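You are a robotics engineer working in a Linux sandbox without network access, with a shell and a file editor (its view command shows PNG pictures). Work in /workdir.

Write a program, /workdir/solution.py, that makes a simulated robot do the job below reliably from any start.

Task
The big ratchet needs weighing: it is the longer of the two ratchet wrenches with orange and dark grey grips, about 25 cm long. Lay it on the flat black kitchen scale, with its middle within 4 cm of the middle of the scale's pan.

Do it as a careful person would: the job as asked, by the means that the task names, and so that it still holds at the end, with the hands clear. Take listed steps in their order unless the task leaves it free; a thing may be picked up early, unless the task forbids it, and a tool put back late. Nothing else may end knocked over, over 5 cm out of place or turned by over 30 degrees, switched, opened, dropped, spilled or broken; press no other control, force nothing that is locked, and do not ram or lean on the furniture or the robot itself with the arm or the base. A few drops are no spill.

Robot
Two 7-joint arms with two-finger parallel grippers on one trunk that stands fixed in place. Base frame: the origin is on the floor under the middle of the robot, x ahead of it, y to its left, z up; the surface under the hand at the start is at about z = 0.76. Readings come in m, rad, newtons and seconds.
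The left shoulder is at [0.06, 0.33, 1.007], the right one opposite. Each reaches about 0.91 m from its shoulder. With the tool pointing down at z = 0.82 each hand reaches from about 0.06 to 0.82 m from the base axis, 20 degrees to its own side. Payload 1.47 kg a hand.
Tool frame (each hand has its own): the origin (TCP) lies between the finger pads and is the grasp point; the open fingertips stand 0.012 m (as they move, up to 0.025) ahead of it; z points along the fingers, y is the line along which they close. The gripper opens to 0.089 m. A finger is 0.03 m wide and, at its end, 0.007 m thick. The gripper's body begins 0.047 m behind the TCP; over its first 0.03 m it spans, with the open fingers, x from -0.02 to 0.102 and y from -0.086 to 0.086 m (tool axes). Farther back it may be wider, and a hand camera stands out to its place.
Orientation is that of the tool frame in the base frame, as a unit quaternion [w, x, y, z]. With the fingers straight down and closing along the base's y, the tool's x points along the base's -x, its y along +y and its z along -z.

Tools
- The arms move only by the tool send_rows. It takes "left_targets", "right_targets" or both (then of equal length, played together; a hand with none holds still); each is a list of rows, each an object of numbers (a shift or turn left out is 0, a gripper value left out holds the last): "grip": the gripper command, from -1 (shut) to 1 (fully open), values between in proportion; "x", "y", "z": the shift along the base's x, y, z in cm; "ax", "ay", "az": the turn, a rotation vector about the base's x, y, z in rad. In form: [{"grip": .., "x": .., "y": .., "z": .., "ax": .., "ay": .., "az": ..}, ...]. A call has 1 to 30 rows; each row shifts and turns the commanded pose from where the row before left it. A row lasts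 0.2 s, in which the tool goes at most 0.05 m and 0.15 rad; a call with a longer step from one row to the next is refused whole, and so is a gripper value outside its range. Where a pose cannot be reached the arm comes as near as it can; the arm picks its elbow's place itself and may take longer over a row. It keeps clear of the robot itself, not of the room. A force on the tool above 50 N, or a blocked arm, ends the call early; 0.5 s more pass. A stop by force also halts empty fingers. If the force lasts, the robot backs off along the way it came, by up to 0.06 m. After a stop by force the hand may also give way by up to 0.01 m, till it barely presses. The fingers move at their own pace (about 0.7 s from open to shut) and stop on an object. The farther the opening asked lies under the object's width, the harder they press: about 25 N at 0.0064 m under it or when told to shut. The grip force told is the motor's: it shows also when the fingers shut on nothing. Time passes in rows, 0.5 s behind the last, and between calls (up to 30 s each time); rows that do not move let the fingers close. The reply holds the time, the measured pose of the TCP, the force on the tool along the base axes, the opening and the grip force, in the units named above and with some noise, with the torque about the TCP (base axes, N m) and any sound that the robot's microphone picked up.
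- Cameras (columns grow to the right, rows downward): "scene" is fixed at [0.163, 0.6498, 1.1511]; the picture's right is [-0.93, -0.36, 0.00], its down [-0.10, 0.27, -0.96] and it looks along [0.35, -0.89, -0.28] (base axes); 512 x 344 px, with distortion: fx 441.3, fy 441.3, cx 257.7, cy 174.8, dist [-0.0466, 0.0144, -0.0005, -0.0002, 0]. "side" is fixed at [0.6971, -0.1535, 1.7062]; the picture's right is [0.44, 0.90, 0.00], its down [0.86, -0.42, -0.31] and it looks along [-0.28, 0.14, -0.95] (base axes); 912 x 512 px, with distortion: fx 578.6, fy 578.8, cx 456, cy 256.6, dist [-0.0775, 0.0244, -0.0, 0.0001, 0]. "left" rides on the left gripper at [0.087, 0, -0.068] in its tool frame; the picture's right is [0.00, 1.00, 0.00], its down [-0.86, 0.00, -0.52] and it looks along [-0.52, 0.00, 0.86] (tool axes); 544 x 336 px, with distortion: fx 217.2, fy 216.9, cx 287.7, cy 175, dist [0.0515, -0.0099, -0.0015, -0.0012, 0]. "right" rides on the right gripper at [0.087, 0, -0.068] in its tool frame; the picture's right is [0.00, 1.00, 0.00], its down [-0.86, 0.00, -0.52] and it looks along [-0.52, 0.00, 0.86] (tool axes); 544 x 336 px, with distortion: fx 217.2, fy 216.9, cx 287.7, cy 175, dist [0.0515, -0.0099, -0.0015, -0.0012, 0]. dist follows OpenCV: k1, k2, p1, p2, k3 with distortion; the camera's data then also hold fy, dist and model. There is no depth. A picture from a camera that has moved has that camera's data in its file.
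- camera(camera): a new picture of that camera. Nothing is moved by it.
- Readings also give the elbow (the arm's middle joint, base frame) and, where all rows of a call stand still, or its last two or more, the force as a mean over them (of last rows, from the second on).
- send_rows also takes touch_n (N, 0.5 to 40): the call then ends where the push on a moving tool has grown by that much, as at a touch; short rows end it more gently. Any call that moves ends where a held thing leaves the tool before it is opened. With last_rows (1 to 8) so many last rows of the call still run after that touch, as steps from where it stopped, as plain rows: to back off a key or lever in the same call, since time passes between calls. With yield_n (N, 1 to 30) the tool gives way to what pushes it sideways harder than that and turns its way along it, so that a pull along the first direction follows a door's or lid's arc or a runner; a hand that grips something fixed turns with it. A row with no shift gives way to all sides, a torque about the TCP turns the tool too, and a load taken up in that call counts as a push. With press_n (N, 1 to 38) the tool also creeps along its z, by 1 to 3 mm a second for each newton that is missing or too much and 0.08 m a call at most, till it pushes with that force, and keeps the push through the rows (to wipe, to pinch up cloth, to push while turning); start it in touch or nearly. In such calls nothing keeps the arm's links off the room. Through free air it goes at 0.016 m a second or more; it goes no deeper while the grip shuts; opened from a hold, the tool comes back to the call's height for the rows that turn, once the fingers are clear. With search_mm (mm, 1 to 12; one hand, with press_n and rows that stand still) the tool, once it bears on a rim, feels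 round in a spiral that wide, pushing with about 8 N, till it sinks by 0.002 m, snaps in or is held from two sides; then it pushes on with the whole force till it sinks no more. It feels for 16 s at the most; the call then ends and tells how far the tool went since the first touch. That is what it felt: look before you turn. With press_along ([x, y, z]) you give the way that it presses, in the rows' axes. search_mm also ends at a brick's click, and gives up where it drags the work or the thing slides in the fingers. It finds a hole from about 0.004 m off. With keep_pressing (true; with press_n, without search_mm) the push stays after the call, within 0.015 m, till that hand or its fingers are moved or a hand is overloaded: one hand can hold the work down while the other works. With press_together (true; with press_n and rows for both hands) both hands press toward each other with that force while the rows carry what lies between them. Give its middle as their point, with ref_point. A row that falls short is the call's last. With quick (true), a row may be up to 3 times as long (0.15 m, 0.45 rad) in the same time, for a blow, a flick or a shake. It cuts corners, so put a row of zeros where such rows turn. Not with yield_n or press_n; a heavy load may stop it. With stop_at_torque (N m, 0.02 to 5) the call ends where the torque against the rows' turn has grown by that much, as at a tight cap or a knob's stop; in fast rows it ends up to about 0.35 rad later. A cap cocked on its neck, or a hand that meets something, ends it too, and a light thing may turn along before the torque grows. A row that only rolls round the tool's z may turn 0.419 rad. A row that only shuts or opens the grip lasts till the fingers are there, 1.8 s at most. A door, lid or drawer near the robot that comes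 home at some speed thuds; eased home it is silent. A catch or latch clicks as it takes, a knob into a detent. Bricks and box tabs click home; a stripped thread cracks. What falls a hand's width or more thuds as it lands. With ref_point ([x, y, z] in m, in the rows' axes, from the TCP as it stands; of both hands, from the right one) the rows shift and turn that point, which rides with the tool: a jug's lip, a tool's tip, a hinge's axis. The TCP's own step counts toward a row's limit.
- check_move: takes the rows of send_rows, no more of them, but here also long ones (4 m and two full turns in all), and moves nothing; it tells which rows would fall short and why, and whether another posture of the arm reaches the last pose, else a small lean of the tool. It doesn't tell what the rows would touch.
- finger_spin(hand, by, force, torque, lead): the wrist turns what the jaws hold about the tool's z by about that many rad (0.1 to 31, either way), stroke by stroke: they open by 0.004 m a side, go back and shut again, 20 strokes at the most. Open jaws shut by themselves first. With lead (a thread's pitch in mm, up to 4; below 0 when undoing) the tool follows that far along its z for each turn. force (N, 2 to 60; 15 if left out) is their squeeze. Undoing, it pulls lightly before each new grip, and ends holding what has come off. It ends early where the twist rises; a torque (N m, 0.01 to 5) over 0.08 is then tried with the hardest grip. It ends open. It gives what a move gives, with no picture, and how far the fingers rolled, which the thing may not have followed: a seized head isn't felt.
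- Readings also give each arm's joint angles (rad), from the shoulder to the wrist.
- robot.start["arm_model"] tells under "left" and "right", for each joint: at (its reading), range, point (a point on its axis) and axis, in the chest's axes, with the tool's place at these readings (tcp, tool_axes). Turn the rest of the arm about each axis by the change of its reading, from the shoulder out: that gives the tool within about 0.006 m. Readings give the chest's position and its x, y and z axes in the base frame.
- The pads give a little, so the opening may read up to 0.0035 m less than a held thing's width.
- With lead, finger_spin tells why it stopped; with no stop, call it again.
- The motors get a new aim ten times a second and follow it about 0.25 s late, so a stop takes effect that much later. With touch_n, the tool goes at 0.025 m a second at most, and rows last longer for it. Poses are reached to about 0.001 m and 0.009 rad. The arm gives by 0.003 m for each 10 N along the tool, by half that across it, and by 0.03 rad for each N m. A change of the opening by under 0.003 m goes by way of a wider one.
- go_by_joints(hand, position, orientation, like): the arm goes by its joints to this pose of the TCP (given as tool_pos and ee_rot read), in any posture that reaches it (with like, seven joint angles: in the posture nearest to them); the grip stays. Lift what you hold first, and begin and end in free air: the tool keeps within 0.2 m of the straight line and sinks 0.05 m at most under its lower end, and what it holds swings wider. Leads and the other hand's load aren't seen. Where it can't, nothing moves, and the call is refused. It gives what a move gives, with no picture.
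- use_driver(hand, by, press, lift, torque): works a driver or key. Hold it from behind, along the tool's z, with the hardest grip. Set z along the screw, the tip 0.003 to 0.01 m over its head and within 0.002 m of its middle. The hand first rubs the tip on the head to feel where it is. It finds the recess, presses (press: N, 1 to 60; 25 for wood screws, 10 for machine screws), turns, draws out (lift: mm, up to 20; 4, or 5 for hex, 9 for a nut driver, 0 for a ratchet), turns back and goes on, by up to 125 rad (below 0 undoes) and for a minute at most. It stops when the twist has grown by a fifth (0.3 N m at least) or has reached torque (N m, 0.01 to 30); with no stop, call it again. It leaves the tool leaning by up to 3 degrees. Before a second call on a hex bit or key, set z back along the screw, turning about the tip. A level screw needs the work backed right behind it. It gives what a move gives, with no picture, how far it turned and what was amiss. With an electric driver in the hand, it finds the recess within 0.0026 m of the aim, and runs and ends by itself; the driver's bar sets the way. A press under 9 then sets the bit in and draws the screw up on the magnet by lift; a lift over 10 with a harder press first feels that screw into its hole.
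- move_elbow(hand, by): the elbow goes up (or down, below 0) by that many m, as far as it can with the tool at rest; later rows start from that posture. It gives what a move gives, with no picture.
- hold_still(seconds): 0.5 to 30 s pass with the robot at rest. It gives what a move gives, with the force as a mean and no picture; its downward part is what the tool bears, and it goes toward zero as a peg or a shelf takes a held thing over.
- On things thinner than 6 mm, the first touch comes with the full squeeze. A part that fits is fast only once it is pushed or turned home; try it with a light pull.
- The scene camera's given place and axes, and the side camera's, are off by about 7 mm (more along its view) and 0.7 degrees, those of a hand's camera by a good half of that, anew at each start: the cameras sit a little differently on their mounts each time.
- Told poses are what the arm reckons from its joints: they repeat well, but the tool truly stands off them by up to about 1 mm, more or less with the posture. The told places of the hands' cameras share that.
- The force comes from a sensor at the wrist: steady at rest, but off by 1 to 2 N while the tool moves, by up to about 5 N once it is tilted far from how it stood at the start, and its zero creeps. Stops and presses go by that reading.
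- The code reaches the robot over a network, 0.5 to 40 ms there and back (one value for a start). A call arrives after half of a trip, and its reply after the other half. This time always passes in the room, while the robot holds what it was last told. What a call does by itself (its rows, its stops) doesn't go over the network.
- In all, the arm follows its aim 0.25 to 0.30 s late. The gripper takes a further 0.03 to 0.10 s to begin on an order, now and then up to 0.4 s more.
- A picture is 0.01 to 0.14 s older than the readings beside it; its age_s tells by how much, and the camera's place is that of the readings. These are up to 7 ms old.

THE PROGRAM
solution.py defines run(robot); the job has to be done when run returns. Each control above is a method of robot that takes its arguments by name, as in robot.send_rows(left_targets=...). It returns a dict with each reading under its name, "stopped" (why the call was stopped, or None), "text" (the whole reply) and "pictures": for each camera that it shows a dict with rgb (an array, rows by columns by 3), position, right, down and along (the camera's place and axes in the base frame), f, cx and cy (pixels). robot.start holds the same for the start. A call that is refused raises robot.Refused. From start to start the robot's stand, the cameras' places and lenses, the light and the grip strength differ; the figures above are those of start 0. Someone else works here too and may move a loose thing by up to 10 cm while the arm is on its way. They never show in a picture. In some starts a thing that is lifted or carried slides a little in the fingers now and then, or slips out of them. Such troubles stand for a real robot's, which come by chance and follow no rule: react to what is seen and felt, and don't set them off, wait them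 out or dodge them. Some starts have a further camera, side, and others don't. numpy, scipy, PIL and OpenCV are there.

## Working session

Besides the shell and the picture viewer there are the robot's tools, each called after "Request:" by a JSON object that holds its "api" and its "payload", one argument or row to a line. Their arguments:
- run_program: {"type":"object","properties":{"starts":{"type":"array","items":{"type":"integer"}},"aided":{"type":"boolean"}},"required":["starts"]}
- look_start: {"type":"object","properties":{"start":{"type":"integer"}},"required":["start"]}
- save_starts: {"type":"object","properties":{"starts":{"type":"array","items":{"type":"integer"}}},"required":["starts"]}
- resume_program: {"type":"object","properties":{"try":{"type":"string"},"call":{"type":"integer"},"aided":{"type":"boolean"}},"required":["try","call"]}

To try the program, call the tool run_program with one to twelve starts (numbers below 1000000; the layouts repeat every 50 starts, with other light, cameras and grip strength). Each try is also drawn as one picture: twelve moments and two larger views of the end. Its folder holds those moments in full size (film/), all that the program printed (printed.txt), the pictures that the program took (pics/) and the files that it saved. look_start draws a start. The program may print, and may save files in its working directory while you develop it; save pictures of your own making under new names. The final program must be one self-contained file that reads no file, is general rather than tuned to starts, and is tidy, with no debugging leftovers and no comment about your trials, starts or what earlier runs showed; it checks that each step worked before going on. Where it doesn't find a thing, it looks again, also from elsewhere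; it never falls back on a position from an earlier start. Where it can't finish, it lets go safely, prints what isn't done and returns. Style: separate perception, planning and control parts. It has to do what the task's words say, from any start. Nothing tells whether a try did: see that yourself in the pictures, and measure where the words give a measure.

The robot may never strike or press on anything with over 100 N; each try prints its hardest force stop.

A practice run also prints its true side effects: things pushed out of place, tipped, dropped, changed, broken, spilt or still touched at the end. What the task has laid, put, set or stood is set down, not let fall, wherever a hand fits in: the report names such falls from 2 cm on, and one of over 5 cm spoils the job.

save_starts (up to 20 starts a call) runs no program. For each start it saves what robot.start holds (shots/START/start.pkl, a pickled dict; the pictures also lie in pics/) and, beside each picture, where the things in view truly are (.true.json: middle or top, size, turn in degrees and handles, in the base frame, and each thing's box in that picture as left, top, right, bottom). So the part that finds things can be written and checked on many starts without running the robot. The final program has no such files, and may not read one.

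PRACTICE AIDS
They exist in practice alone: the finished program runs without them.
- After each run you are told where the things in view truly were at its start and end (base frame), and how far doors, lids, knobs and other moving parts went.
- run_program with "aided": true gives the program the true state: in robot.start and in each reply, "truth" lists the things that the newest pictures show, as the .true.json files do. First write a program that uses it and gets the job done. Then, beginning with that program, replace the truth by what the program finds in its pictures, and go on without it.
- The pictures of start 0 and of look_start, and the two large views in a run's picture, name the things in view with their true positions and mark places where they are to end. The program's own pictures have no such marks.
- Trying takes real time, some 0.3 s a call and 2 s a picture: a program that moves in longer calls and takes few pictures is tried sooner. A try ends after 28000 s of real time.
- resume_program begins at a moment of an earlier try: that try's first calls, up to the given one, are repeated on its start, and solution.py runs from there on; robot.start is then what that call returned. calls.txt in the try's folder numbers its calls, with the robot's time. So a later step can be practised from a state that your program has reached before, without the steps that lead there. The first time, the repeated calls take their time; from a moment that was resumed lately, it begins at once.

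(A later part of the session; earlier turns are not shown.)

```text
truly, at the start (base frame, m): big ratchet middle [0.663, 0.106, 0.778], turned 177.0 degrees; kitchen scale pan top [0.388, -0.11, 0.778], turned -90.0 degrees; kitchen scale middle [0.37, -0.11, 0.769], turned -90.0 degrees; kitchen scale tare button middle [0.284, -0.165, 0.779], slid to -0.0 (shut 0.0, open 0.002); bit case catch middle [0.606, -0.155, 0.785], turned to -0.0 degrees (shut 0.0, open 25.0); bit case lid middle [0.632, -0.098, 0.772], turned to 180.0 degrees (shut 0.0, open 180.0); long spline bit middle [0.568, 0.028, 0.774], turned -102.0 degrees; spinner handle middle [0.585, 0.206, 0.772], turned 100.0 degrees; long spline bit middle [0.583, 0.025, 0.774], turned -102.0 degrees; long hex bit middle [0.598, 0.023, 0.774], turned -102.0 degrees; long hex bit middle [0.614, 0.019, 0.774], turned -102.0 degrees; worn sealing ring middle [0.592, 0.272, 0.769], turned -90.0 degrees; reducer cover middle [0.596, 0.271, 0.766], turned -90.0 degrees; long star bit middle [0.651, 0.011, 0.774], turned -102.0 degrees; short hex bit middle [0.681, -0.019, 0.774], turned -102.0 degrees; long star bit middle [0.668, 0.008, 0.774], turned -102.0 degrees
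truly, at the end (base frame, m): big ratchet middle [0.373, -0.098, 0.796], turned 150.0 degrees; kitchen scale pan top [0.388, -0.11, 0.778], turned -90.0 degrees; big ratchet reverse lever middle [0.449, -0.127, 0.8], turned to 25.0 degrees (shut -25.0, open 25.0); big ratchet release button middle [0.47, -0.141, 0.801], slid to -0.0 (shut 0.0, open 0.003); big ratchet drive middle [0.457, -0.164, 0.796], turned to 0.0 degrees (shut 0.0, open 360.0); kitchen scale middle [0.37, -0.11, 0.769], turned -90.0 degrees; large socket middle [0.45, -0.176, 0.793], turned 150.0 degrees; kitchen scale tare button middle [0.284, -0.165, 0.779], slid to -0.0 (shut 0.0, open 0.002); loose bolt middle [0.537, -0.487, 0.768], turned 68.0 degrees; bit case catch middle [0.606, -0.155, 0.785], turned to -0.0 degrees (shut 0.0, open 25.0); loose bolt middle [0.53, -0.513, 0.768], turned -21.0 degrees; long spline bit middle [0.568, 0.028, 0.774], turned -102.0 degrees; long spline bit middle [0.583, 0.025, 0.774], turned -102.0 degrees; loose bolt middle [0.562, -0.523, 0.768], turned 13.0 degrees; loose bolt middle [0.586, -0.488, 0.768], turned -86.0 degrees; bit case lid middle [0.632, -0.098, 0.772], turned to 180.0 degrees (shut 0.0, open 180.0)
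truly, parts that move: kitchen scale tare button slides from 0 (shut) to 2 (open) mm: -0 at the start, -0 to -0 on the way, -0 at the end; bit case catch turns from 0 (shut) to 25 (open) degrees: -0 at the start, -0 to -0 on the way, -0 at the end; bit case lid turns from 0 (shut) to 180 (open) degrees: 180 at the start, 180 to 180 on the way, 180 at the end; test pump slides from 0 (shut) to 55 (open) mm: -0 at the start, -0 to -0 on the way, -0 at the end; big ratchet reverse lever turns from -25 (shut) to 25 (open) degrees: 25 at the start, 25 to 25 on the way, 25 at the end; small ratchet reverse lever turns from -25 (shut) to 25 (open) degrees: 25 at the start, 25 to 25 on the way, 25 at the end; big ratchet release button slides from 0 (shut) to 3 (open) mm: -0 at the start, -0 to -0 on the way, -0 at the end; small ratchet drive turns from 0 (shut) to 360 (open) degrees: 0 at the start, 0 to 0 on the way, 0 at the end
   TRUTH big ratchet [0.663, 0.106, 0.778] 177.0 101
   TRUTH kitchen scale [0.37, -0.11, 0.769] -90.0 0
   TRUTH spinner handle [0.585, 0.206, 0.772] 100.0 94
park 2.8 [0.4001, -0.4103, 0.9996] F [-0.6, 0.2, -0.4] T [-0.02, -0.06, -0.04] w 0.0888 0.1 stop  []
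over 5.3 [0.5607, 0.1062, 0.9797] F [0.3, 0.2, 0.3] T [-0.02, 0.02, -0.01] w 0.0888 0.0 stop  []
   TRUTH small ratchet [0.649, 0.154, 0.771] -164.0 101
   TRUTH bit case [0.656, 0.016, 0.77] -102.0 0
pre 7.7 [0.678, 0.1054, 0.84] F [0.3, 0.3, 0.4] T [-0.04, 0.04, 0.0] w 0.0336 0.0 stop  []
tare 8.8 [0.678, 0.1055, 0.8401] F [0.1, 0.2, 0.3] T [-0.02, 0.02, 0.0] w 0.0336 0.1 stop  []
down 11.8 [0.6774, 0.1059, 0.7893] F [0.0, 0.4, 0.0] T [-0.05, 0.0, 0.0] w 0.0336 0.1 stop  []
shut 13.3 [0.6773, 0.1061, 0.7894] F [0.9, 0.6, 0.0] T [-0.04, 0.11, 0.08] w 0.016 27.9 stop  []
lift 15.5 [0.6788, 0.1044, 0.8299] F [0.1, 0.5, -5.9] T [-0.06, -0.05, 0.0] w 0.016 27.9 stop  []
   TRUTH big ratchet [0.664, 0.105, 0.819] 177.0 102
weigh 17.0 [0.6787, 0.1045, 0.8295] F [-0.3, 0.2, -5.9] T [-0.02, -0.09, 0.0] w 0.016 28.1 stop  []
   TRUTH big ratchet [0.664, 0.105, 0.818] 177.0 102
back 20.3 [0.4494, 0.1056, 0.8355] F [0.3, 0.5, -5.8] T [-0.05, -0.03, 0.01] w 0.016 28.0 stop  []
   TRUTH big ratchet [0.435, 0.106, 0.825] 177.0 102
above 23.7 [0.3843, -0.1053, 0.8351] F [0.2, 0.5, -5.7] T [-0.08, -0.03, 0.0] w 0.016 28.2 stop  []
   TRUTH big ratchet [0.371, -0.098, 0.824] 150.0 102
weigh 25.2 [0.3844, -0.1053, 0.8353] F [0.0, 0.5, -5.7] T [-0.08, -0.07, 0.01] w 0.016 28.0 stop  []
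set 28.0 [0.3853, -0.1055, 0.8072] F [0.2, 0.3, -5.6] T [-0.07, -0.04, 0.0] w 0.016 27.7 stop stopped in row 12 (left hand): the force on the tool changed by as muc []
   TRUTH big ratchet [0.372, -0.098, 0.796] 150.0 102
weigh 29.5 [0.3853, -0.1054, 0.8073] F [0.2, 0.5, -5.9] T [-0.09, -0.04, 0.0] w 0.016 28.0 stop  []
open 30.9 [0.3853, -0.1054, 0.8072] F [0.1, 0.3, 0.2] T [-0.04, 0.01, 0.01] w 0.0397 0.1 stop  []
   TRUTH big ratchet [0.373, -0.098, 0.796] 150.0 101
up 32.8 [0.385, -0.1053, 0.9007] F [0.1, 0.4, 0.1] T [-0.06, 0.01, 0.0] w 0.0397 0.1 stop  []
up 35.2 [0.3876, -0.1101, 0.96] F [0.3, 0.4, 0.4] T [-0.05, 0.01, 0.01] w 0.0883 0.0 stop  []

start 6: the program ran to its end; ended at 36 s after 31 calls; force stops 0; side effects: none; picture: runs/004_start6/film.png
truly, at the start (base frame, m): big ratchet middle [0.663, 0.056, 0.778], turned 177.0 degrees; kitchen scale pan top [0.388, -0.16, 0.778], turned -90.0 degrees; kitchen scale middle [0.37, -0.16, 0.769], turned -90.0 degrees; spinner handle middle [0.585, 0.156, 0.772], turned 100.0 degrees; kitchen scale tare button middle [0.284, -0.215, 0.779], slid to -0.0 (shut 0.0, open 0.002); worn sealing ring middle [0.592, 0.222, 0.769], turned -90.0 degrees; reducer cover middle [0.596, 0.221, 0.766], turned -90.0 degrees; bit case catch middle [0.606, -0.205, 0.785], turned to -0.0 degrees (shut 0.0, open 25.0); small ratchet middle [0.649, 0.104, 0.771], turned -164.0 degrees; reducer body middle [0.597, 0.312, 0.783], turned -90.0 degrees; long spline bit middle [0.568, -0.022, 0.774], turned -102.0 degrees; bit case lid middle [0.632, -0.148, 0.772], turned to 180.0 degrees (shut 0.0, open 180.0); long spline bit middle [0.583, -0.025, 0.774], turned -102.0 degrees; small socket middle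 [0.667, 0.169, 0.766], turned 100.0 degrees; long hex bit middle [0.598, -0.027, 0.774], turned -102.0 degrees; sheet of squared paper middle [0.652, 0.266, 0.76], its own corners [[0.549, 0.431, 0.76], [0.549, 0.101, 0.76], [0.755, 0.101, 0.76], [0.755, 0.431, 0.76]], 100% lying open
truly, at the end (base frame, m): big ratchet middle [0.373, -0.149, 0.796], turned 150.0 degrees; kitchen scale pan top [0.388, -0.16, 0.778], turned -90.0 degrees; big ratchet reverse lever middle [0.45, -0.178, 0.8], turned to 25.0 degrees (shut -25.0, open 25.0); big ratchet release button middle [0.47, -0.192, 0.801], slid to -0.0 (shut 0.0, open 0.003); kitchen scale middle [0.37, -0.16, 0.769], turned -90.0 degrees; large socket middle [0.451, -0.226, 0.793], turned 150.0 degrees; kitchen scale tare button middle [0.284, -0.215, 0.779], slid to -0.0 (shut 0.0, open 0.002); loose bolt middle [0.537, -0.537, 0.768], turned 68.0 degrees; bit case catch middle [0.606, -0.205, 0.785], turned to -0.0 degrees (shut 0.0, open 25.0); loose bolt middle [0.53, -0.563, 0.768], turned -21.0 degrees; long spline bit middle [0.568, -0.022, 0.774], turned -102.0 degrees; long spline bit middle [0.583, -0.025, 0.774], turned -102.0 degrees; loose bolt middle [0.562, -0.573, 0.768], turned 13.0 degrees; loose bolt middle [0.586, -0.538, 0.768], turned -86.0 degrees; bit case lid middle [0.632, -0.148, 0.772], turned to 180.0 degrees (shut 0.0, open 180.0); bolt tray middle [0.56, -0.58, 0.77], turned -88.0 degrees
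truly, parts that move: kitchen scale tare button slides from 0 (shut) to 2 (open) mm: -0 at the start, -0 to -0 on the way, -0 at the end; bit case catch turns from 0 (shut) to 25 (open) degrees: -0 at the start, -0 to -0 on the way, -0 at the end; bit case lid turns from 0 (shut) to 180 (open) degrees: 180 at the start, 180 to 180 on the way, 180 at the end; small ratchet reverse lever turns from -25 (shut) to 25 (open) degrees: 25 at the start, 25 to 25 on the way, 25 at the end; big ratchet reverse lever turns from -25 (shut) to 25 (open) degrees: 25 at the start, 25 to 25 on the way, 25 at the end; big ratchet release button slides from 0 (shut) to 3 (open) mm: -0 at the start, -0 to -0 on the way, -0 at the end; small ratchet drive turns from 0 (shut) to 360 (open) degrees: 0 at the start, 0 to 0 on the way, 0 at the end; small ratchet release button slides from 0 (shut) to 3 (open) mm: -0 at the start, -0 to -0 on the way, -0 at the end
   TRUTH big ratchet [0.663, 0.056, 0.778] 177.0 101
   TRUTH kitchen scale [0.37, -0.16, 0.769] -90.0 0
   TRUTH spinner handle [0.585, 0.156, 0.772] 100.0 94
   TRUTH small ratchet [0.649, 0.104, 0.771] -164.0 101
park 3.0 [0.3995, -0.4607, 1.0001] F [-0.5, -0.1, -0.2] T [0.01, -0.07, -0.03] w 0.0887 0.0 stop  []
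over 5.2 [0.5594, 0.0557, 0.9798] F [0.3, 0.3, 0.0] T [-0.04, 0.04, 0.01] w 0.0887 0.0 stop  []
   TRUTH bit case [0.656, -0.034, 0.77] -102.0 0
pre 7.7 [0.678, 0.0549, 0.8399] F [0.0, 0.2, 0.0] T [-0.03, 0.0, 0.01] w 0.0336 0.0 stop  []
tare 8.8 [0.6779, 0.055, 0.8399] F [0.0, 0.0, -0.1] T [0.0, -0.01, 0.0] w 0.0336 0.0 stop  []
down 11.9 [0.6781, 0.0549, 0.7891] F [-0.1, 0.1, 0.2] T [-0.01, -0.02, 0.0] w 0.0336 0.0 stop  []
shut 13.5 [0.6781, 0.0549, 0.7892] F [0.8, -0.2, 0.2] T [-0.04, -0.13, 0.13] w 0.016 26.7 stop  []
lift 15.5 [0.6781, 0.056, 0.8297] F [0.2, 0.1, -6.1] T [0.0, -0.05, 0.01] w 0.016 27.3 stop  []
   TRUTH big ratchet [0.663, 0.057, 0.819] 177.0 101
weigh 17.1 [0.6782, 0.056, 0.8298] F [-0.2, -0.1, -6.0] T [0.03, -0.1, 0.01] w 0.016 26.6 stop  []
back 20.5 [0.4498, 0.0551, 0.8347] F [-0.3, -0.2, -5.8] T [0.04, -0.12, 0.0] w 0.016 26.8 stop  []
   TRUTH big ratchet [0.435, 0.056, 0.824] 177.0 101
above 23.9 [0.3853, -0.156, 0.8351] F [-0.1, 0.0, -5.7] T [-0.02, -0.07, 0.0] w 0.016 26.8 stop  []
   TRUTH big ratchet [0.372, -0.148, 0.824] 150.0 101
weigh 25.6 [0.3854, -0.1558, 0.8352] F [0.0, 0.3, -5.9] T [-0.07, -0.07, 0.0] w 0.016 27.2 stop  []
set 28.5 [0.3859, -0.1562, 0.8072] F [0.0, 0.2, -4.1] T [-0.01, -0.01, -0.01] w 0.016 27.1 stop stopped in row 12 (left hand): the force on the tool changed by as muc []
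   TRUTH big ratchet [0.372, -0.149, 0.796] 150.0 101
   TRUTH big ratchet [0.373, -0.149, 0.796] 150.0 101
weigh 30.2 [0.3862, -0.1564, 0.8072] F [-0.2, -0.2, -5.5] T [0.01, -0.09, 0.0] w 0.016 26.6 stop  []
open 31.5 [0.3862, -0.1564, 0.8071] F [0.1, -0.1, 0.3] T [0.01, 0.01, 0.0] w 0.0395 0.0 stop  []
up 33.6 [0.385, -0.1558, 0.8998] F [-0.2, -0.1, 0.0] T [0.01, -0.03, -0.01] w 0.0395 0.0 stop  []
up 36.0 [0.3882, -0.1599, 0.9608] F [0.1, 0.0, -0.1] T [0.0, 0.01, 0.02] w 0.0887 0.2 stop  []

start 7: the program ran to its end; ended at 34 s after 31 calls; force stops 0; side effects: none; picture: runs/004_start7/film.png
truly, at the start (base frame, m): big ratchet middle [0.663, 0.156, 0.778], turned 177.0 degrees; kitchen scale pan top [0.388, -0.06, 0.778], turned -90.0 degrees; kitchen scale tare button middle [0.284, -0.115, 0.779], slid to -0.0 (shut 0.0, open 0.002); kitchen scale middle [0.37, -0.06, 0.769], turned -90.0 degrees; spinner handle middle [0.585, 0.256, 0.772], turned 100.0 degrees; long spline bit middle [0.568, 0.078, 0.774], turned -102.0 degrees; long spline bit middle [0.583, 0.075, 0.774], turned -102.0 degrees; long hex bit middle [0.598, 0.073, 0.774], turned -102.0 degrees; long hex bit middle [0.614, 0.069, 0.774], turned -102.0 degrees; small ratchet middle [0.649, 0.204, 0.771], turned -164.0 degrees; worn sealing ring middle [0.592, 0.322, 0.769], turned -90.0 degrees; reducer cover middle [0.596, 0.321, 0.766], turned -90.0 degrees; bit case catch middle [0.606, -0.105, 0.785], turned to -0.0 degrees (shut 0.0, open 25.0); long star bit middle [0.651, 0.061, 0.774], turned -102.0 degrees; small socket middle [0.667, 0.269, 0.766], turned 100.0 degrees; bit case middle [0.657, 0.066, 0.77], turned -102.0 degrees
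truly, at the end (base frame, m): big ratchet middle [0.372, -0.048, 0.796], turned 150.0 degrees; kitchen scale pan top [0.388, -0.06, 0.778], turned -90.0 degrees; big ratchet reverse lever middle [0.448, -0.077, 0.8], turned to 25.0 degrees (shut -25.0, open 25.0); big ratchet release button middle [0.469, -0.091, 0.801], slid to -0.0 (shut 0.0, open 0.003); kitchen scale middle [0.37, -0.06, 0.769], turned -90.0 degrees; large socket middle [0.449, -0.126, 0.793], turned 150.0 degrees; kitchen scale tare button middle [0.284, -0.115, 0.779], slid to -0.0 (shut 0.0, open 0.002); loose bolt middle [0.537, -0.437, 0.768], turned 68.0 degrees; bit case catch middle [0.606, -0.105, 0.785], turned to -0.0 degrees (shut 0.0, open 25.0); loose bolt middle [0.53, -0.463, 0.768], turned -21.0 degrees; long spline bit middle [0.568, 0.078, 0.774], turned -102.0 degrees; long spline bit middle [0.583, 0.075, 0.774], turned -102.0 degrees; loose bolt middle [0.562, -0.473, 0.768], turned 13.0 degrees; loose bolt middle [0.586, -0.438, 0.768], turned -86.0 degrees; bolt tray middle [0.56, -0.48, 0.77], turned -88.0 degrees; bit case lid middle [0.632, -0.048, 0.772], turned to 180.0 degrees (shut 0.0, open 180.0)
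truly, parts that move: kitchen scale tare button slides from 0 (shut) to 2 (open) mm: -0 at the start, -0 to -0 on the way, -0 at the end; bit case catch turns from 0 (shut) to 25 (open) degrees: -0 at the start, -0 to -0 on the way, -0 at the end; test pump slides from 0 (shut) to 55 (open) mm: -0 at the start, -0 to -0 on the way, -0 at the end; small ratchet reverse lever turns from -25 (shut) to 25 (open) degrees: 25 at the start, 25 to 25 on the way, 25 at the end; big ratchet reverse lever turns from -25 (shut) to 25 (open) degrees: 25 at the start, 25 to 25 on the way, 25 at the end; big ratchet release button slides from 0 (shut) to 3 (open) mm: -0 at the start, -0 to -0 on the way, -0 at the end; small ratchet drive turns from 0 (shut) to 360 (open) degrees: 0 at the start, 0 to 0 on the way, 0 at the end; small ratchet release button slides from 0 (shut) to 3 (open) mm: -0 at the start, -0 to -0 on the way, -0 at the end
   TRUTH big ratchet [0.663, 0.156, 0.778] 177.0 101
   TRUTH kitchen scale [0.37, -0.06, 0.769] -90.0 0
   TRUTH spinner handle [0.585, 0.256, 0.772] 100.0 94
   TRUTH small ratchet [0.649, 0.204, 0.771] -164.0 101
   TRUTH bit case [0.657, 0.066, 0.77] -102.0 0
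park 2.6 [0.4001, -0.3604, 0.9996] F [0.2, -0.2, 0.3] T [0.02, 0.0, 0.01] w 0.0889 0.0 stop  []
over 4.8 [0.5593, 0.1563, 0.9794] F [0.1, 0.3, 0.1] T [-0.05, 0.01, 0.0] w 0.0889 0.1 stop  []
pre 7.1 [0.6785, 0.1546, 0.8399] F [0.0, -0.2, 0.2] T [0.04, 0.0, 0.0] w 0.0329 0.1 stop  []
tare 8.2 [0.6785, 0.1547, 0.84] F [-0.3, 0.0, 0.0] T [0.0, -0.03, 0.0] w 0.0329 0.2 stop  []
down 11.2 [0.678, 0.1559, 0.7896] F [-0.3, 0.0, 0.1] T [0.0, -0.04, 0.0] w 0.0329 0.1 stop  []
shut 12.6 [0.678, 0.1556, 0.7897] F [-0.8, -0.3, 1.3] T [-0.02, 0.03, -0.07] w 0.0161 21.0 stop  []
lift 14.5 [0.6786, 0.1553, 0.8293] F [-0.1, -0.1, -5.9] T [0.03, -0.09, 0.0] w 0.0161 20.9 stop  []
   TRUTH big ratchet [0.663, 0.156, 0.816] 177.0 105
weigh 16.1 [0.6785, 0.1552, 0.8293] F [-0.1, 0.0, -5.7] T [0.01, -0.08, 0.0] w 0.0161 20.8 stop  []
back 19.4 [0.4498, 0.1556, 0.8355] F [0.0, 0.0, -5.9] T [0.02, -0.07, 0.0] w 0.0161 20.8 stop  []
   TRUTH big ratchet [0.435, 0.156, 0.823] 177.0 104
above 22.8 [0.3858, -0.0558, 0.8351] F [-0.3, -0.2, -6.0] T [0.02, -0.11, 0.01] w 0.0161 21.1 stop  []
   TRUTH big ratchet [0.372, -0.048, 0.822] 150.0 105
weigh 24.3 [0.3858, -0.0557, 0.8352] F [-0.3, -0.1, -5.8] T [0.01, -0.11, 0.0] w 0.0161 20.5 stop  []
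set 27.1 [0.3845, -0.0556, 0.8101] F [-0.4, -0.1, -5.6] T [0.02, -0.06, 0.01] w 0.0161 21.5 stop stopped in row 11 (left hand): the force on the tool changed by as muc []
   TRUTH big ratchet [0.371, -0.048, 0.797] 150.0 104
weigh 28.6 [0.3847, -0.0557, 0.8105] F [-0.1, -0.2, -5.5] T [-0.08, -0.14, 0.0] w 0.0161 20.8 stop  []
open 30.0 [0.3843, -0.0561, 0.81] F [-0.3, 0.2, 0.2] T [-0.02, -0.04, 0.0] w 0.0395 0.1 stop  []
   TRUTH big ratchet [0.372, -0.048, 0.796] 150.0 101
up 31.9 [0.3852, -0.0556, 0.8999] F [-0.2, 0.0, -0.2] T [0.0, -0.04, 0.0] w 0.0395 0.1 stop  []
up 34.3 [0.3875, -0.0591, 0.96] F [-0.1, 0.6, -0.1] T [-0.08, -0.01, 0.03] w 0.0889 0.0 stop  []

start 8: the program ran to its end; ended at 36 s after 31 calls; force stops 0; side effects: none; picture: runs/004_start8/film.png
truly, at the start (base frame, m): big ratchet middle [0.663, 0.106, 0.778], turned 177.0 degrees; kitchen scale pan top [0.388, -0.11, 0.778], turned -90.0 degrees; kitchen scale middle [0.37, -0.11, 0.769], turned -90.0 degrees; kitchen scale tare button middle [0.284, -0.165, 0.779], slid to -0.0 (shut 0.0, open 0.002); bit case catch middle [0.606, -0.155, 0.785], turned to -0.0 degrees (shut 0.0, open 25.0); bit case lid middle [0.632, -0.098, 0.772], turned to 180.0 degrees (shut 0.0, open 180.0); long spline bit middle [0.568, 0.028, 0.774], turned -102.0 degrees; long spline bit middle [0.583, 0.025, 0.774], turned -102.0 degrees; long hex bit middle [0.598, 0.023, 0.774], turned -102.0 degrees; long hex bit middle [0.614, 0.019, 0.774], turned -102.0 degrees; long star bit middle [0.651, 0.011, 0.774], turned -102.0 degrees; short hex bit middle [0.681, -0.019, 0.774], turned -102.0 degrees; long star bit middle [0.668, 0.008, 0.774], turned -102.0 degrees; bit case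 middle [0.656, 0.016, 0.77], turned -102.0 degrees; short hex bit middle [0.697, -0.022, 0.774], turned -102.0 degrees; cover bolt middle [0.75, -0.286, 0.818], turned -90.0 degrees
truly, at the end (base frame, m): big ratchet middle [0.373, -0.097, 0.796], turned 150.0 degrees; kitchen scale pan top [0.388, -0.11, 0.778], turned -90.0 degrees; big ratchet reverse lever middle [0.449, -0.127, 0.8], turned to 25.0 degrees (shut -25.0, open 25.0); big ratchet release button middle [0.47, -0.14, 0.801], slid to -0.0 (shut 0.0, open 0.003); kitchen scale middle [0.37, -0.11, 0.769], turned -90.0 degrees; large socket middle [0.45, -0.175, 0.793], turned 150.0 degrees; kitchen scale tare button middle [0.284, -0.165, 0.779], slid to -0.0 (shut 0.0, open 0.002); bit case catch middle [0.606, -0.155, 0.785], turned to -0.0 degrees (shut 0.0, open 25.0); long spline bit middle [0.568, 0.028, 0.774], turned -102.0 degrees; loose bolt middle [0.537, -0.487, 0.768], turned 68.0 degrees; long spline bit middle [0.583, 0.025, 0.774], turned -102.0 degrees; loose bolt middle [0.53, -0.513, 0.768], turned -21.0 degrees; bit case lid middle [0.632, -0.098, 0.772], turned to 180.0 degrees (shut 0.0, open 180.0); long hex bit middle [0.598, 0.023, 0.774], turned -102.0 degrees; loose bolt middle [0.562, -0.523, 0.768], turned 13.0 degrees; long hex bit middle [0.614, 0.019, 0.774], turned -102.0 degrees
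truly, parts that move: kitchen scale tare button slides from 0 (shut) to 2 (open) mm: -0 at the start, -0 to -0 on the way, -0 at the end; bit case catch turns from 0 (shut) to 25 (open) degrees: -0 at the start, -0 to -0 on the way, -0 at the end; bit case lid turns from 0 (shut) to 180 (open) degrees: 180 at the start, 180 to 180 on the way, 180 at the end; test pump slides from 0 (shut) to 55 (open) mm: -0 at the start, -0 to -0 on the way, -0 at the end; vent valve turns from 0 (shut) to 90 (open) degrees: 0 at the start, 0 to 0 on the way, 0 at the end; big ratchet reverse lever turns from -25 (shut) to 25 (open) degrees: 25 at the start, 25 to 25 on the way, 25 at the end; small ratchet reverse lever turns from -25 (shut) to 25 (open) degrees: 25 at the start, 25 to 25 on the way, 25 at the end; big ratchet release button slides from 0 (shut) to 3 (open) mm: -0 at the start, -0 to -0 on the way, -0 at the end
   TRUTH big ratchet [0.663, 0.106, 0.778] 177.0 101
   TRUTH kitchen scale [0.37, -0.11, 0.769] -90.0 0
   TRUTH bit case [0.656, 0.016, 0.77] -102.0 0
park 3.0 [0.4, -0.4102, 0.9991] F [-0.7, -0.8, -0.8] T [0.16, -0.06, -0.08] w 0.0888 0.1 stop  []
over 7.8 [0.5608, 0.1064, 0.9798] F [0.0, -0.3, -0.2] T [0.04, -0.01, 0.0] w 0.0888 0.0 stop  []
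   TRUTH spinner handle [0.585, 0.206, 0.772] 100.0 94
   TRUTH small ratchet [0.649, 0.154, 0.771] -164.0 101
pre 10.1 [0.6776, 0.1053, 0.8402] F [0.0, -0.1, -0.1] T [0.01, -0.01, 0.0] w 0.034 0.1 stop  []
tare 11.2 [0.6775, 0.1053, 0.8402] F [0.0, 0.1, -0.1] T [-0.01, -0.01, 0.0] w 0.034 0.1 stop  []
down 14.2 [0.6776, 0.1052, 0.7886] F [0.0, -0.1, 0.0] T [0.01, 0.0, 0.0] w 0.034 0.1 stop  []
shut 15.6 [0.6776, 0.1052, 0.7887] F [0.7, 0.1, 0.3] T [-0.03, -0.07, 0.04] w 0.0158 27.5 stop  []
lift 17.6 [0.6787, 0.1053, 0.8304] F [-0.1, 0.0, -5.9] T [0.02, -0.08, 0.0] w 0.0158 27.4 stop  []
   TRUTH big ratchet [0.664, 0.106, 0.82] 177.0 102
weigh 19.1 [0.6787, 0.1052, 0.8303] F [-0.1, -0.1, -5.9] T [0.02, -0.08, 0.0] w 0.0158 27.8 stop  []
back 22.4 [0.4492, 0.1047, 0.835] F [-0.1, 0.0, -5.8] T [0.02, -0.08, 0.01] w 0.0158 28.1 stop  []
   TRUTH big ratchet [0.434, 0.106, 0.825] 177.0 102
above 25.6 [0.3854, -0.1051, 0.8349] F [-0.3, 0.0, -6.0] T [-0.01, -0.1, 0.0] w 0.0158 27.5 stop  []
   TRUTH big ratchet [0.372, -0.098, 0.824] 150.0 101
weigh 27.1 [0.3855, -0.105, 0.8349] F [-0.3, 0.0, -6.0] T [-0.02, -0.11, 0.01] w 0.0158 27.9 stop  []
set 29.9 [0.3853, -0.105, 0.8066] F [-0.2, 0.2, -5.3] T [0.0, -0.03, -0.01] w 0.0158 27.7 stop stopped in row 12 (left hand): the force on the tool changed by as muc []
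   TRUTH big ratchet [0.372, -0.097, 0.796] 150.0 102
weigh 31.5 [0.3854, -0.1052, 0.8067] F [0.0, 0.2, -6.0] T [-0.03, -0.06, 0.0] w 0.0158 27.3 stop  []
   TRUTH big ratchet [0.372, -0.098, 0.796] 150.0 102
open 32.8 [0.3854, -0.1051, 0.8067] F [-0.1, 0.0, 0.2] T [0.0, -0.01, 0.0] w 0.0396 0.0 stop  []
   TRUTH big ratchet [0.373, -0.097, 0.796] 150.0 101
up 34.8 [0.3852, -0.1054, 0.9007] F [0.0, -0.1, 0.1] T [0.03, 0.0, 0.0] w 0.0396 0.0 stop  []
up 36.3 [0.3857, -0.1073, 0.9299] F [0.1, 0.0, 0.2] T [0.02, 0.0, 0.01] w 0.0884 0.0 stop  []

start 9: the program ran to its end; ended at 35 s after 31 calls; force stops 0; side effects: none; picture: runs/004_start9/film.png
truly, at the start (base frame, m): big ratchet middle [0.663, 0.056, 0.778], turned 177.0 degrees; kitchen scale pan top [0.388, -0.16, 0.778], turned -90.0 degrees; kitchen scale middle [0.37, -0.16, 0.769], turned -90.0 degrees; kitchen scale tare button middle [0.284, -0.215, 0.779], slid to -0.0 (shut 0.0, open 0.002); spinner handle middle [0.585, 0.156, 0.772], turned 100.0 degrees; bit case catch middle [0.606, -0.205, 0.785], turned to -0.0 degrees (shut 0.0, open 25.0); worn sealing ring middle [0.592, 0.222, 0.769], turned -90.0 degrees; reducer cover middle [0.596, 0.221, 0.766], turned -90.0 degrees; small ratchet middle [0.649, 0.104, 0.771], turned -164.0 degrees; long spline bit middle [0.568, -0.022, 0.774], turned -102.0 degrees; long spline bit middle [0.583, -0.025, 0.774], turned -102.0 degrees; bit case lid middle [0.632, -0.148, 0.772], turned to 180.0 degrees (shut 0.0, open 180.0); long hex bit middle [0.598, -0.027, 0.774], turned -102.0 degrees; small socket middle [0.667, 0.169, 0.766], turned 100.0 degrees; long hex bit middle [0.614, -0.031, 0.774], turned -102.0 degrees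; reducer body middle [0.597, 0.312, 0.783], turned -90.0 degrees
truly, at the end (base frame, m): big ratchet middle [0.372, -0.148, 0.796], turned 150.0 degrees; kitchen scale pan top [0.388, -0.16, 0.778], turned -90.0 degrees; big ratchet reverse lever middle [0.448, -0.177, 0.8], turned to 25.0 degrees (shut -25.0, open 25.0); big ratchet release button middle [0.469, -0.191, 0.801], slid to -0.0 (shut 0.0, open 0.003); large socket middle [0.449, -0.226, 0.793], turned 150.0 degrees; kitchen scale middle [0.37, -0.16, 0.769], turned -90.0 degrees; kitchen scale tare button middle [0.284, -0.215, 0.779], slid to -0.0 (shut 0.0, open 0.002); loose bolt middle [0.537, -0.537, 0.768], turned 68.0 degrees; bit case catch middle [0.606, -0.205, 0.785], turned to -0.0 degrees (shut 0.0, open 25.0); loose bolt middle [0.53, -0.563, 0.768], turned -21.0 degrees; long spline bit middle [0.568, -0.022, 0.774], turned -102.0 degrees; long spline bit middle [0.583, -0.025, 0.774], turned -102.0 degrees; loose bolt middle [0.562, -0.573, 0.768], turned 13.0 degrees; loose bolt middle [0.586, -0.538, 0.768], turned -86.0 degrees; bit case lid middle [0.632, -0.148, 0.772], turned to 180.0 degrees (shut 0.0, open 180.0); bolt tray middle [0.56, -0.58, 0.77], turned -88.0 degrees
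truly, parts that move: kitchen scale tare button slides from 0 (shut) to 2 (open) mm: -0 at the start, -0 to -0 on the way, -0 at the end; bit case catch turns from 0 (shut) to 25 (open) degrees: -0 at the start, -0 to -0 on the way, -0 at the end; bit case lid turns from 0 (shut) to 180 (open) degrees: 180 at the start, 180 to 180 on the way, 180 at the end; small ratchet reverse lever turns from -25 (shut) to 25 (open) degrees: 25 at the start, 25 to 25 on the way, 25 at the end; big ratchet reverse lever turns from -25 (shut) to 25 (open) degrees: 25 at the start, 25 to 25 on the way, 25 at the end; big ratchet release button slides from 0 (shut) to 3 (open) mm: -0 at the start, -0 to -0 on the way, -0 at the end; small ratchet drive turns from 0 (shut) to 360 (open) degrees: 0 at the start, 0 to 0 on the way, 0 at the end; small ratchet release button slides from 0 (shut) to 3 (open) mm: -0 at the start, -0 to -0 on the way, -0 at the end
   TRUTH big ratchet [0.663, 0.056, 0.778] 177.0 101
   TRUTH kitchen scale [0.37, -0.16, 0.769] -90.0 0
   TRUTH spinner handle [0.585, 0.156, 0.772] 100.0 94
   TRUTH small ratchet [0.649, 0.104, 0.771] -164.0 101
park 2.8 [0.3992, -0.4597, 1.0003] F [0.0, 0.1, 0.2] T [-0.03, -0.01, 0.01] w 0.0889 0.1 stop  []
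over 4.8 [0.5595, 0.0562, 0.9798] F [-0.2, -0.2, 0.2] T [0.04, -0.04, 0.0] w 0.0889 0.0 stop  []
   TRUTH bit case [0.656, -0.034, 0.77] -102.0 0
pre 7.1 [0.678, 0.0558, 0.84] F [0.0, -0.6, 0.0] T [0.08, 0.01, 0.0] w 0.0328 0.0 stop  []
tare 8.2 [0.678, 0.0558, 0.8401] F [0.0, -0.5, -0.1] T [0.08, -0.01, 0.0] w 0.0328 0.1 stop  []
down 11.2 [0.678, 0.055, 0.7891] F [0.1, -0.7, 0.0] T [0.1, 0.01, 0.0] w 0.0328 0.0 stop  []
shut 12.8 [0.6779, 0.0549, 0.7891] F [-0.1, -1.0, 0.3] T [0.06, 0.13, 0.06] w 0.0158 28.4 stop  []
lift 14.8 [0.678, 0.0555, 0.8297] F [-0.1, -0.3, -6.0] T [0.05, -0.09, 0.0] w 0.0158 27.7 stop  []
   TRUTH big ratchet [0.663, 0.056, 0.819] 177.0 102
weigh 16.3 [0.6781, 0.0555, 0.8296] F [0.0, -0.1, -5.9] T [0.04, -0.07, 0.0] w 0.0158 27.9 stop  []
back 19.6 [0.4502, 0.0554, 0.835] F [-0.4, -0.6, -6.0] T [0.11, -0.13, 0.0] w 0.0158 27.6 stop  []
   TRUTH big ratchet [0.435, 0.056, 0.824] 177.0 102
above 23.0 [0.3856, -0.1556, 0.8346] F [-0.3, 0.1, -5.8] T [-0.02, -0.12, 0.0] w 0.0158 27.6 stop  []
   TRUTH big ratchet [0.373, -0.148, 0.823] 151.0 101
weigh 24.5 [0.3858, -0.1554, 0.8347] F [-0.2, -0.3, -6.0] T [0.03, -0.1, 0.0] w 0.0158 28.0 stop  []
   TRUTH big ratchet [0.373, -0.148, 0.824] 151.0 102
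set 27.4 [0.3841, -0.1557, 0.8074] F [-0.2, -0.6, -5.0] T [0.04, -0.14, -0.01] w 0.0158 28.1 stop stopped in row 12 (left hand): the force on the tool changed by as muc []
   TRUTH big ratchet [0.371, -0.148, 0.796] 150.0 102
weigh 29.0 [0.3842, -0.156, 0.8074] F [-0.4, -0.5, -5.8] T [0.07, -0.11, 0.0] w 0.0158 27.8 stop  []
open 30.3 [0.3842, -0.156, 0.8073] F [-0.1, -0.5, -0.1] T [0.08, -0.02, 0.0] w 0.0396 0.1 stop  []
   TRUTH big ratchet [0.372, -0.148, 0.796] 150.0 101
up 32.3 [0.3858, -0.1559, 0.9001] F [-0.3, -0.4, -0.3] T [0.06, -0.04, 0.0] w 0.0396 0.0 stop  []
up 34.6 [0.3874, -0.16, 0.9599] F [0.0, -0.4, -0.3] T [0.07, 0.0, -0.02] w 0.0889 0.1 stop  []

start 10: the program ran to its end; ended at 36 s after 31 calls; force stops 0; side effects: none; picture: runs/004_start10/film.png
truly, at the start (base frame, m): big ratchet middle [0.663, 0.156, 0.778], turned 177.0 degrees; kitchen scale pan top [0.388, -0.06, 0.778], turned -90.0 degrees; bit case catch middle [0.606, -0.105, 0.785], turned to -0.0 degrees (shut 0.0, open 25.0); kitchen scale middle [0.37, -0.06, 0.769], turned -90.0 degrees; bit case lid middle [0.632, -0.048, 0.772], turned to 180.0 degrees (shut 0.0, open 180.0); kitchen scale tare button middle [0.284, -0.115, 0.779], slid to -0.0 (shut 0.0, open 0.002); long spline bit middle [0.568, 0.078, 0.774], turned -102.0 degrees; long spline bit middle [0.583, 0.075, 0.774], turned -102.0 degrees; long hex bit middle [0.598, 0.073, 0.774], turned -102.0 degrees; long hex bit middle [0.614, 0.069, 0.774], turned -102.0 degrees; long star bit middle [0.651, 0.061, 0.774], turned -102.0 degrees; short hex bit middle [0.681, 0.031, 0.774], turned -102.0 degrees; spinner handle middle [0.585, 0.256, 0.772], turned 100.0 degrees; cover bolt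 middle [0.75, -0.236, 0.818], turned -90.0 degrees; long star bit middle [0.668, 0.058, 0.774], turned -102.0 degrees; bit case middle [0.657, 0.066, 0.77], turned -102.0 degrees
truly, at the end (base frame, m): big ratchet middle [0.372, -0.048, 0.796], turned 150.0 degrees; kitchen scale pan top [0.388, -0.06, 0.778], turned -90.0 degrees; big ratchet reverse lever middle [0.449, -0.078, 0.8], turned to 25.0 degrees (shut -25.0, open 25.0); big ratchet release button middle [0.469, -0.091, 0.801], slid to -0.0 (shut 0.0, open 0.003); kitchen scale middle [0.37, -0.06, 0.769], turned -90.0 degrees; large socket middle [0.449, -0.126, 0.793], turned 150.0 degrees; kitchen scale tare button middle [0.284, -0.115, 0.779], slid to -0.0 (shut 0.0, open 0.002); loose bolt middle [0.537, -0.437, 0.768], turned 68.0 degrees; bit case catch middle [0.606, -0.105, 0.785], turned to -0.0 degrees (shut 0.0, open 25.0); loose bolt middle [0.53, -0.463, 0.768], turned -21.0 degrees; long spline bit middle [0.568, 0.078, 0.774], turned -102.0 degrees; long spline bit middle [0.583, 0.075, 0.774], turned -102.0 degrees; loose bolt middle [0.562, -0.473, 0.768], turned 13.0 degrees; loose bolt middle [0.586, -0.438, 0.768], turned -86.0 degrees; bit case lid middle [0.632, -0.048, 0.772], turned to 180.0 degrees (shut 0.0, open 180.0); bolt tray middle [0.56, -0.48, 0.77], turned -88.0 degrees
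truly, parts that move: bit case catch turns from 0 (shut) to 25 (open) degrees: -0 at the start, -0 to -0 on the way, -0 at the end; bit case lid turns from 0 (shut) to 180 (open) degrees: 180 at the start, 180 to 180 on the way, 180 at the end; kitchen scale tare button slides from 0 (shut) to 2 (open) mm: -0 at the start, -0 to -0 on the way, -0 at the end; test pump slides from 0 (shut) to 55 (open) mm: -0 at the start, -0 to -0 on the way, -0 at the end; small ratchet reverse lever turns from -25 (shut) to 25 (open) degrees: 25 at the start, 25 to 25 on the way, 25 at the end; small ratchet release button slides from 0 (shut) to 3 (open) mm: -0 at the start, -0 to -0 on the way, -0 at the end; big ratchet reverse lever turns from -25 (shut) to 25 (open) degrees: 25 at the start, 25 to 25 on the way, 25 at the end; big ratchet release button slides from 0 (shut) to 3 (open) mm: -0 at the start, -0 to -0 on the way, -0 at the end
   TRUTH big ratchet [0.663, 0.156, 0.778] 177.0 101
   TRUTH kitchen scale [0.37, -0.06, 0.769] -90.0 0
   TRUTH spinner handle [0.585, 0.256, 0.772] 100.0 94
   TRUTH bit case [0.657, 0.066, 0.77] -102.0 0
park 2.8 [0.3995, -0.36, 0.9992] F [-0.5, -0.1, 1.1] T [-0.05, -0.09, -0.03] w 0.0888 0.0 stop  []
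over 5.2 [0.5602, 0.1556, 0.9798] F [-0.1, -0.2, 0.0] T [0.02, -0.01, -0.02] w 0.0888 0.1 stop  []
   TRUTH small ratchet [0.649, 0.204, 0.771] -164.0 101
pre 7.7 [0.6779, 0.1553, 0.8404] F [-0.1, -0.2, 0.0] T [0.01, -0.02, 0.0] w 0.0336 0.1 stop  []
tare 8.8 [0.6779, 0.1554, 0.8405] F [0.0, -0.2, 0.0] T [0.03, 0.01, 0.0] w 0.0336 0.0 stop  []
down 11.9 [0.6776, 0.1553, 0.7893] F [0.2, -0.2, 0.0] T [0.04, 0.03, -0.02] w 0.0336 0.0 stop  []
shut 13.3 [0.6774, 0.1556, 0.7893] F [0.1, 0.8, 0.2] T [0.02, 0.13, 0.03] w 0.0159 20.5 stop  []
lift 15.3 [0.678, 0.1548, 0.8285] F [0.1, -0.1, -6.1] T [0.02, -0.05, -0.01] w 0.0159 21.2 stop  []
   TRUTH big ratchet [0.663, 0.155, 0.818] 177.0 102
weigh 16.9 [0.678, 0.1548, 0.8284] F [0.2, -0.1, -6.1] T [0.02, -0.03, 0.0] w 0.0159 20.6 stop  []
back 20.2 [0.4503, 0.1543, 0.8347] F [0.2, -0.2, -6.0] T [0.03, -0.03, 0.0] w 0.0159 20.8 stop  []
   TRUTH big ratchet [0.436, 0.155, 0.824] 177.0 101
above 23.5 [0.3855, -0.0557, 0.8353] F [0.1, 0.0, -6.0] T [-0.02, -0.05, 0.0] w 0.0159 20.9 stop  []
   TRUTH big ratchet [0.373, -0.049, 0.824] 150.0 102
weigh 25.1 [0.3856, -0.0557, 0.8352] F [0.3, -0.1, -6.1] T [0.0, -0.01, 0.0] w 0.0159 20.7 stop  []
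set 28.1 [0.3844, -0.0555, 0.8073] F [0.0, 0.1, -5.2] T [-0.03, -0.07, 0.01] w 0.0159 20.9 stop stopped in row 12 (left hand): the force on the tool changed by as muc []
   TRUTH big ratchet [0.371, -0.048, 0.796] 150.0 102
weigh 29.7 [0.3847, -0.0557, 0.8073] F [0.0, 0.0, -6.0] T [-0.02, -0.06, 0.0] w 0.0159 21.0 stop  []
   TRUTH big ratchet [0.372, -0.049, 0.796] 150.0 102
open 31.3 [0.3846, -0.0557, 0.8072] F [0.0, -0.1, 0.1] T [0.0, 0.01, -0.01] w 0.0396 0.1 stop  []
   TRUTH big ratchet [0.372, -0.048, 0.796] 150.0 101
up 33.3 [0.385, -0.0562, 0.9003] F [0.0, 0.0, -0.1] T [0.0, 0.0, 0.0] w 0.0396 0.0 stop  []
up 35.7 [0.388, -0.0593, 0.96] F [0.2, -0.2, 0.1] T [0.02, 0.03, -0.01] w 0.0888 0.1 stop  []

start 11: the program ran to its end; ended at 34 s after 31 calls; force stops 0; side effects: none; picture: runs/004_start11/film.png
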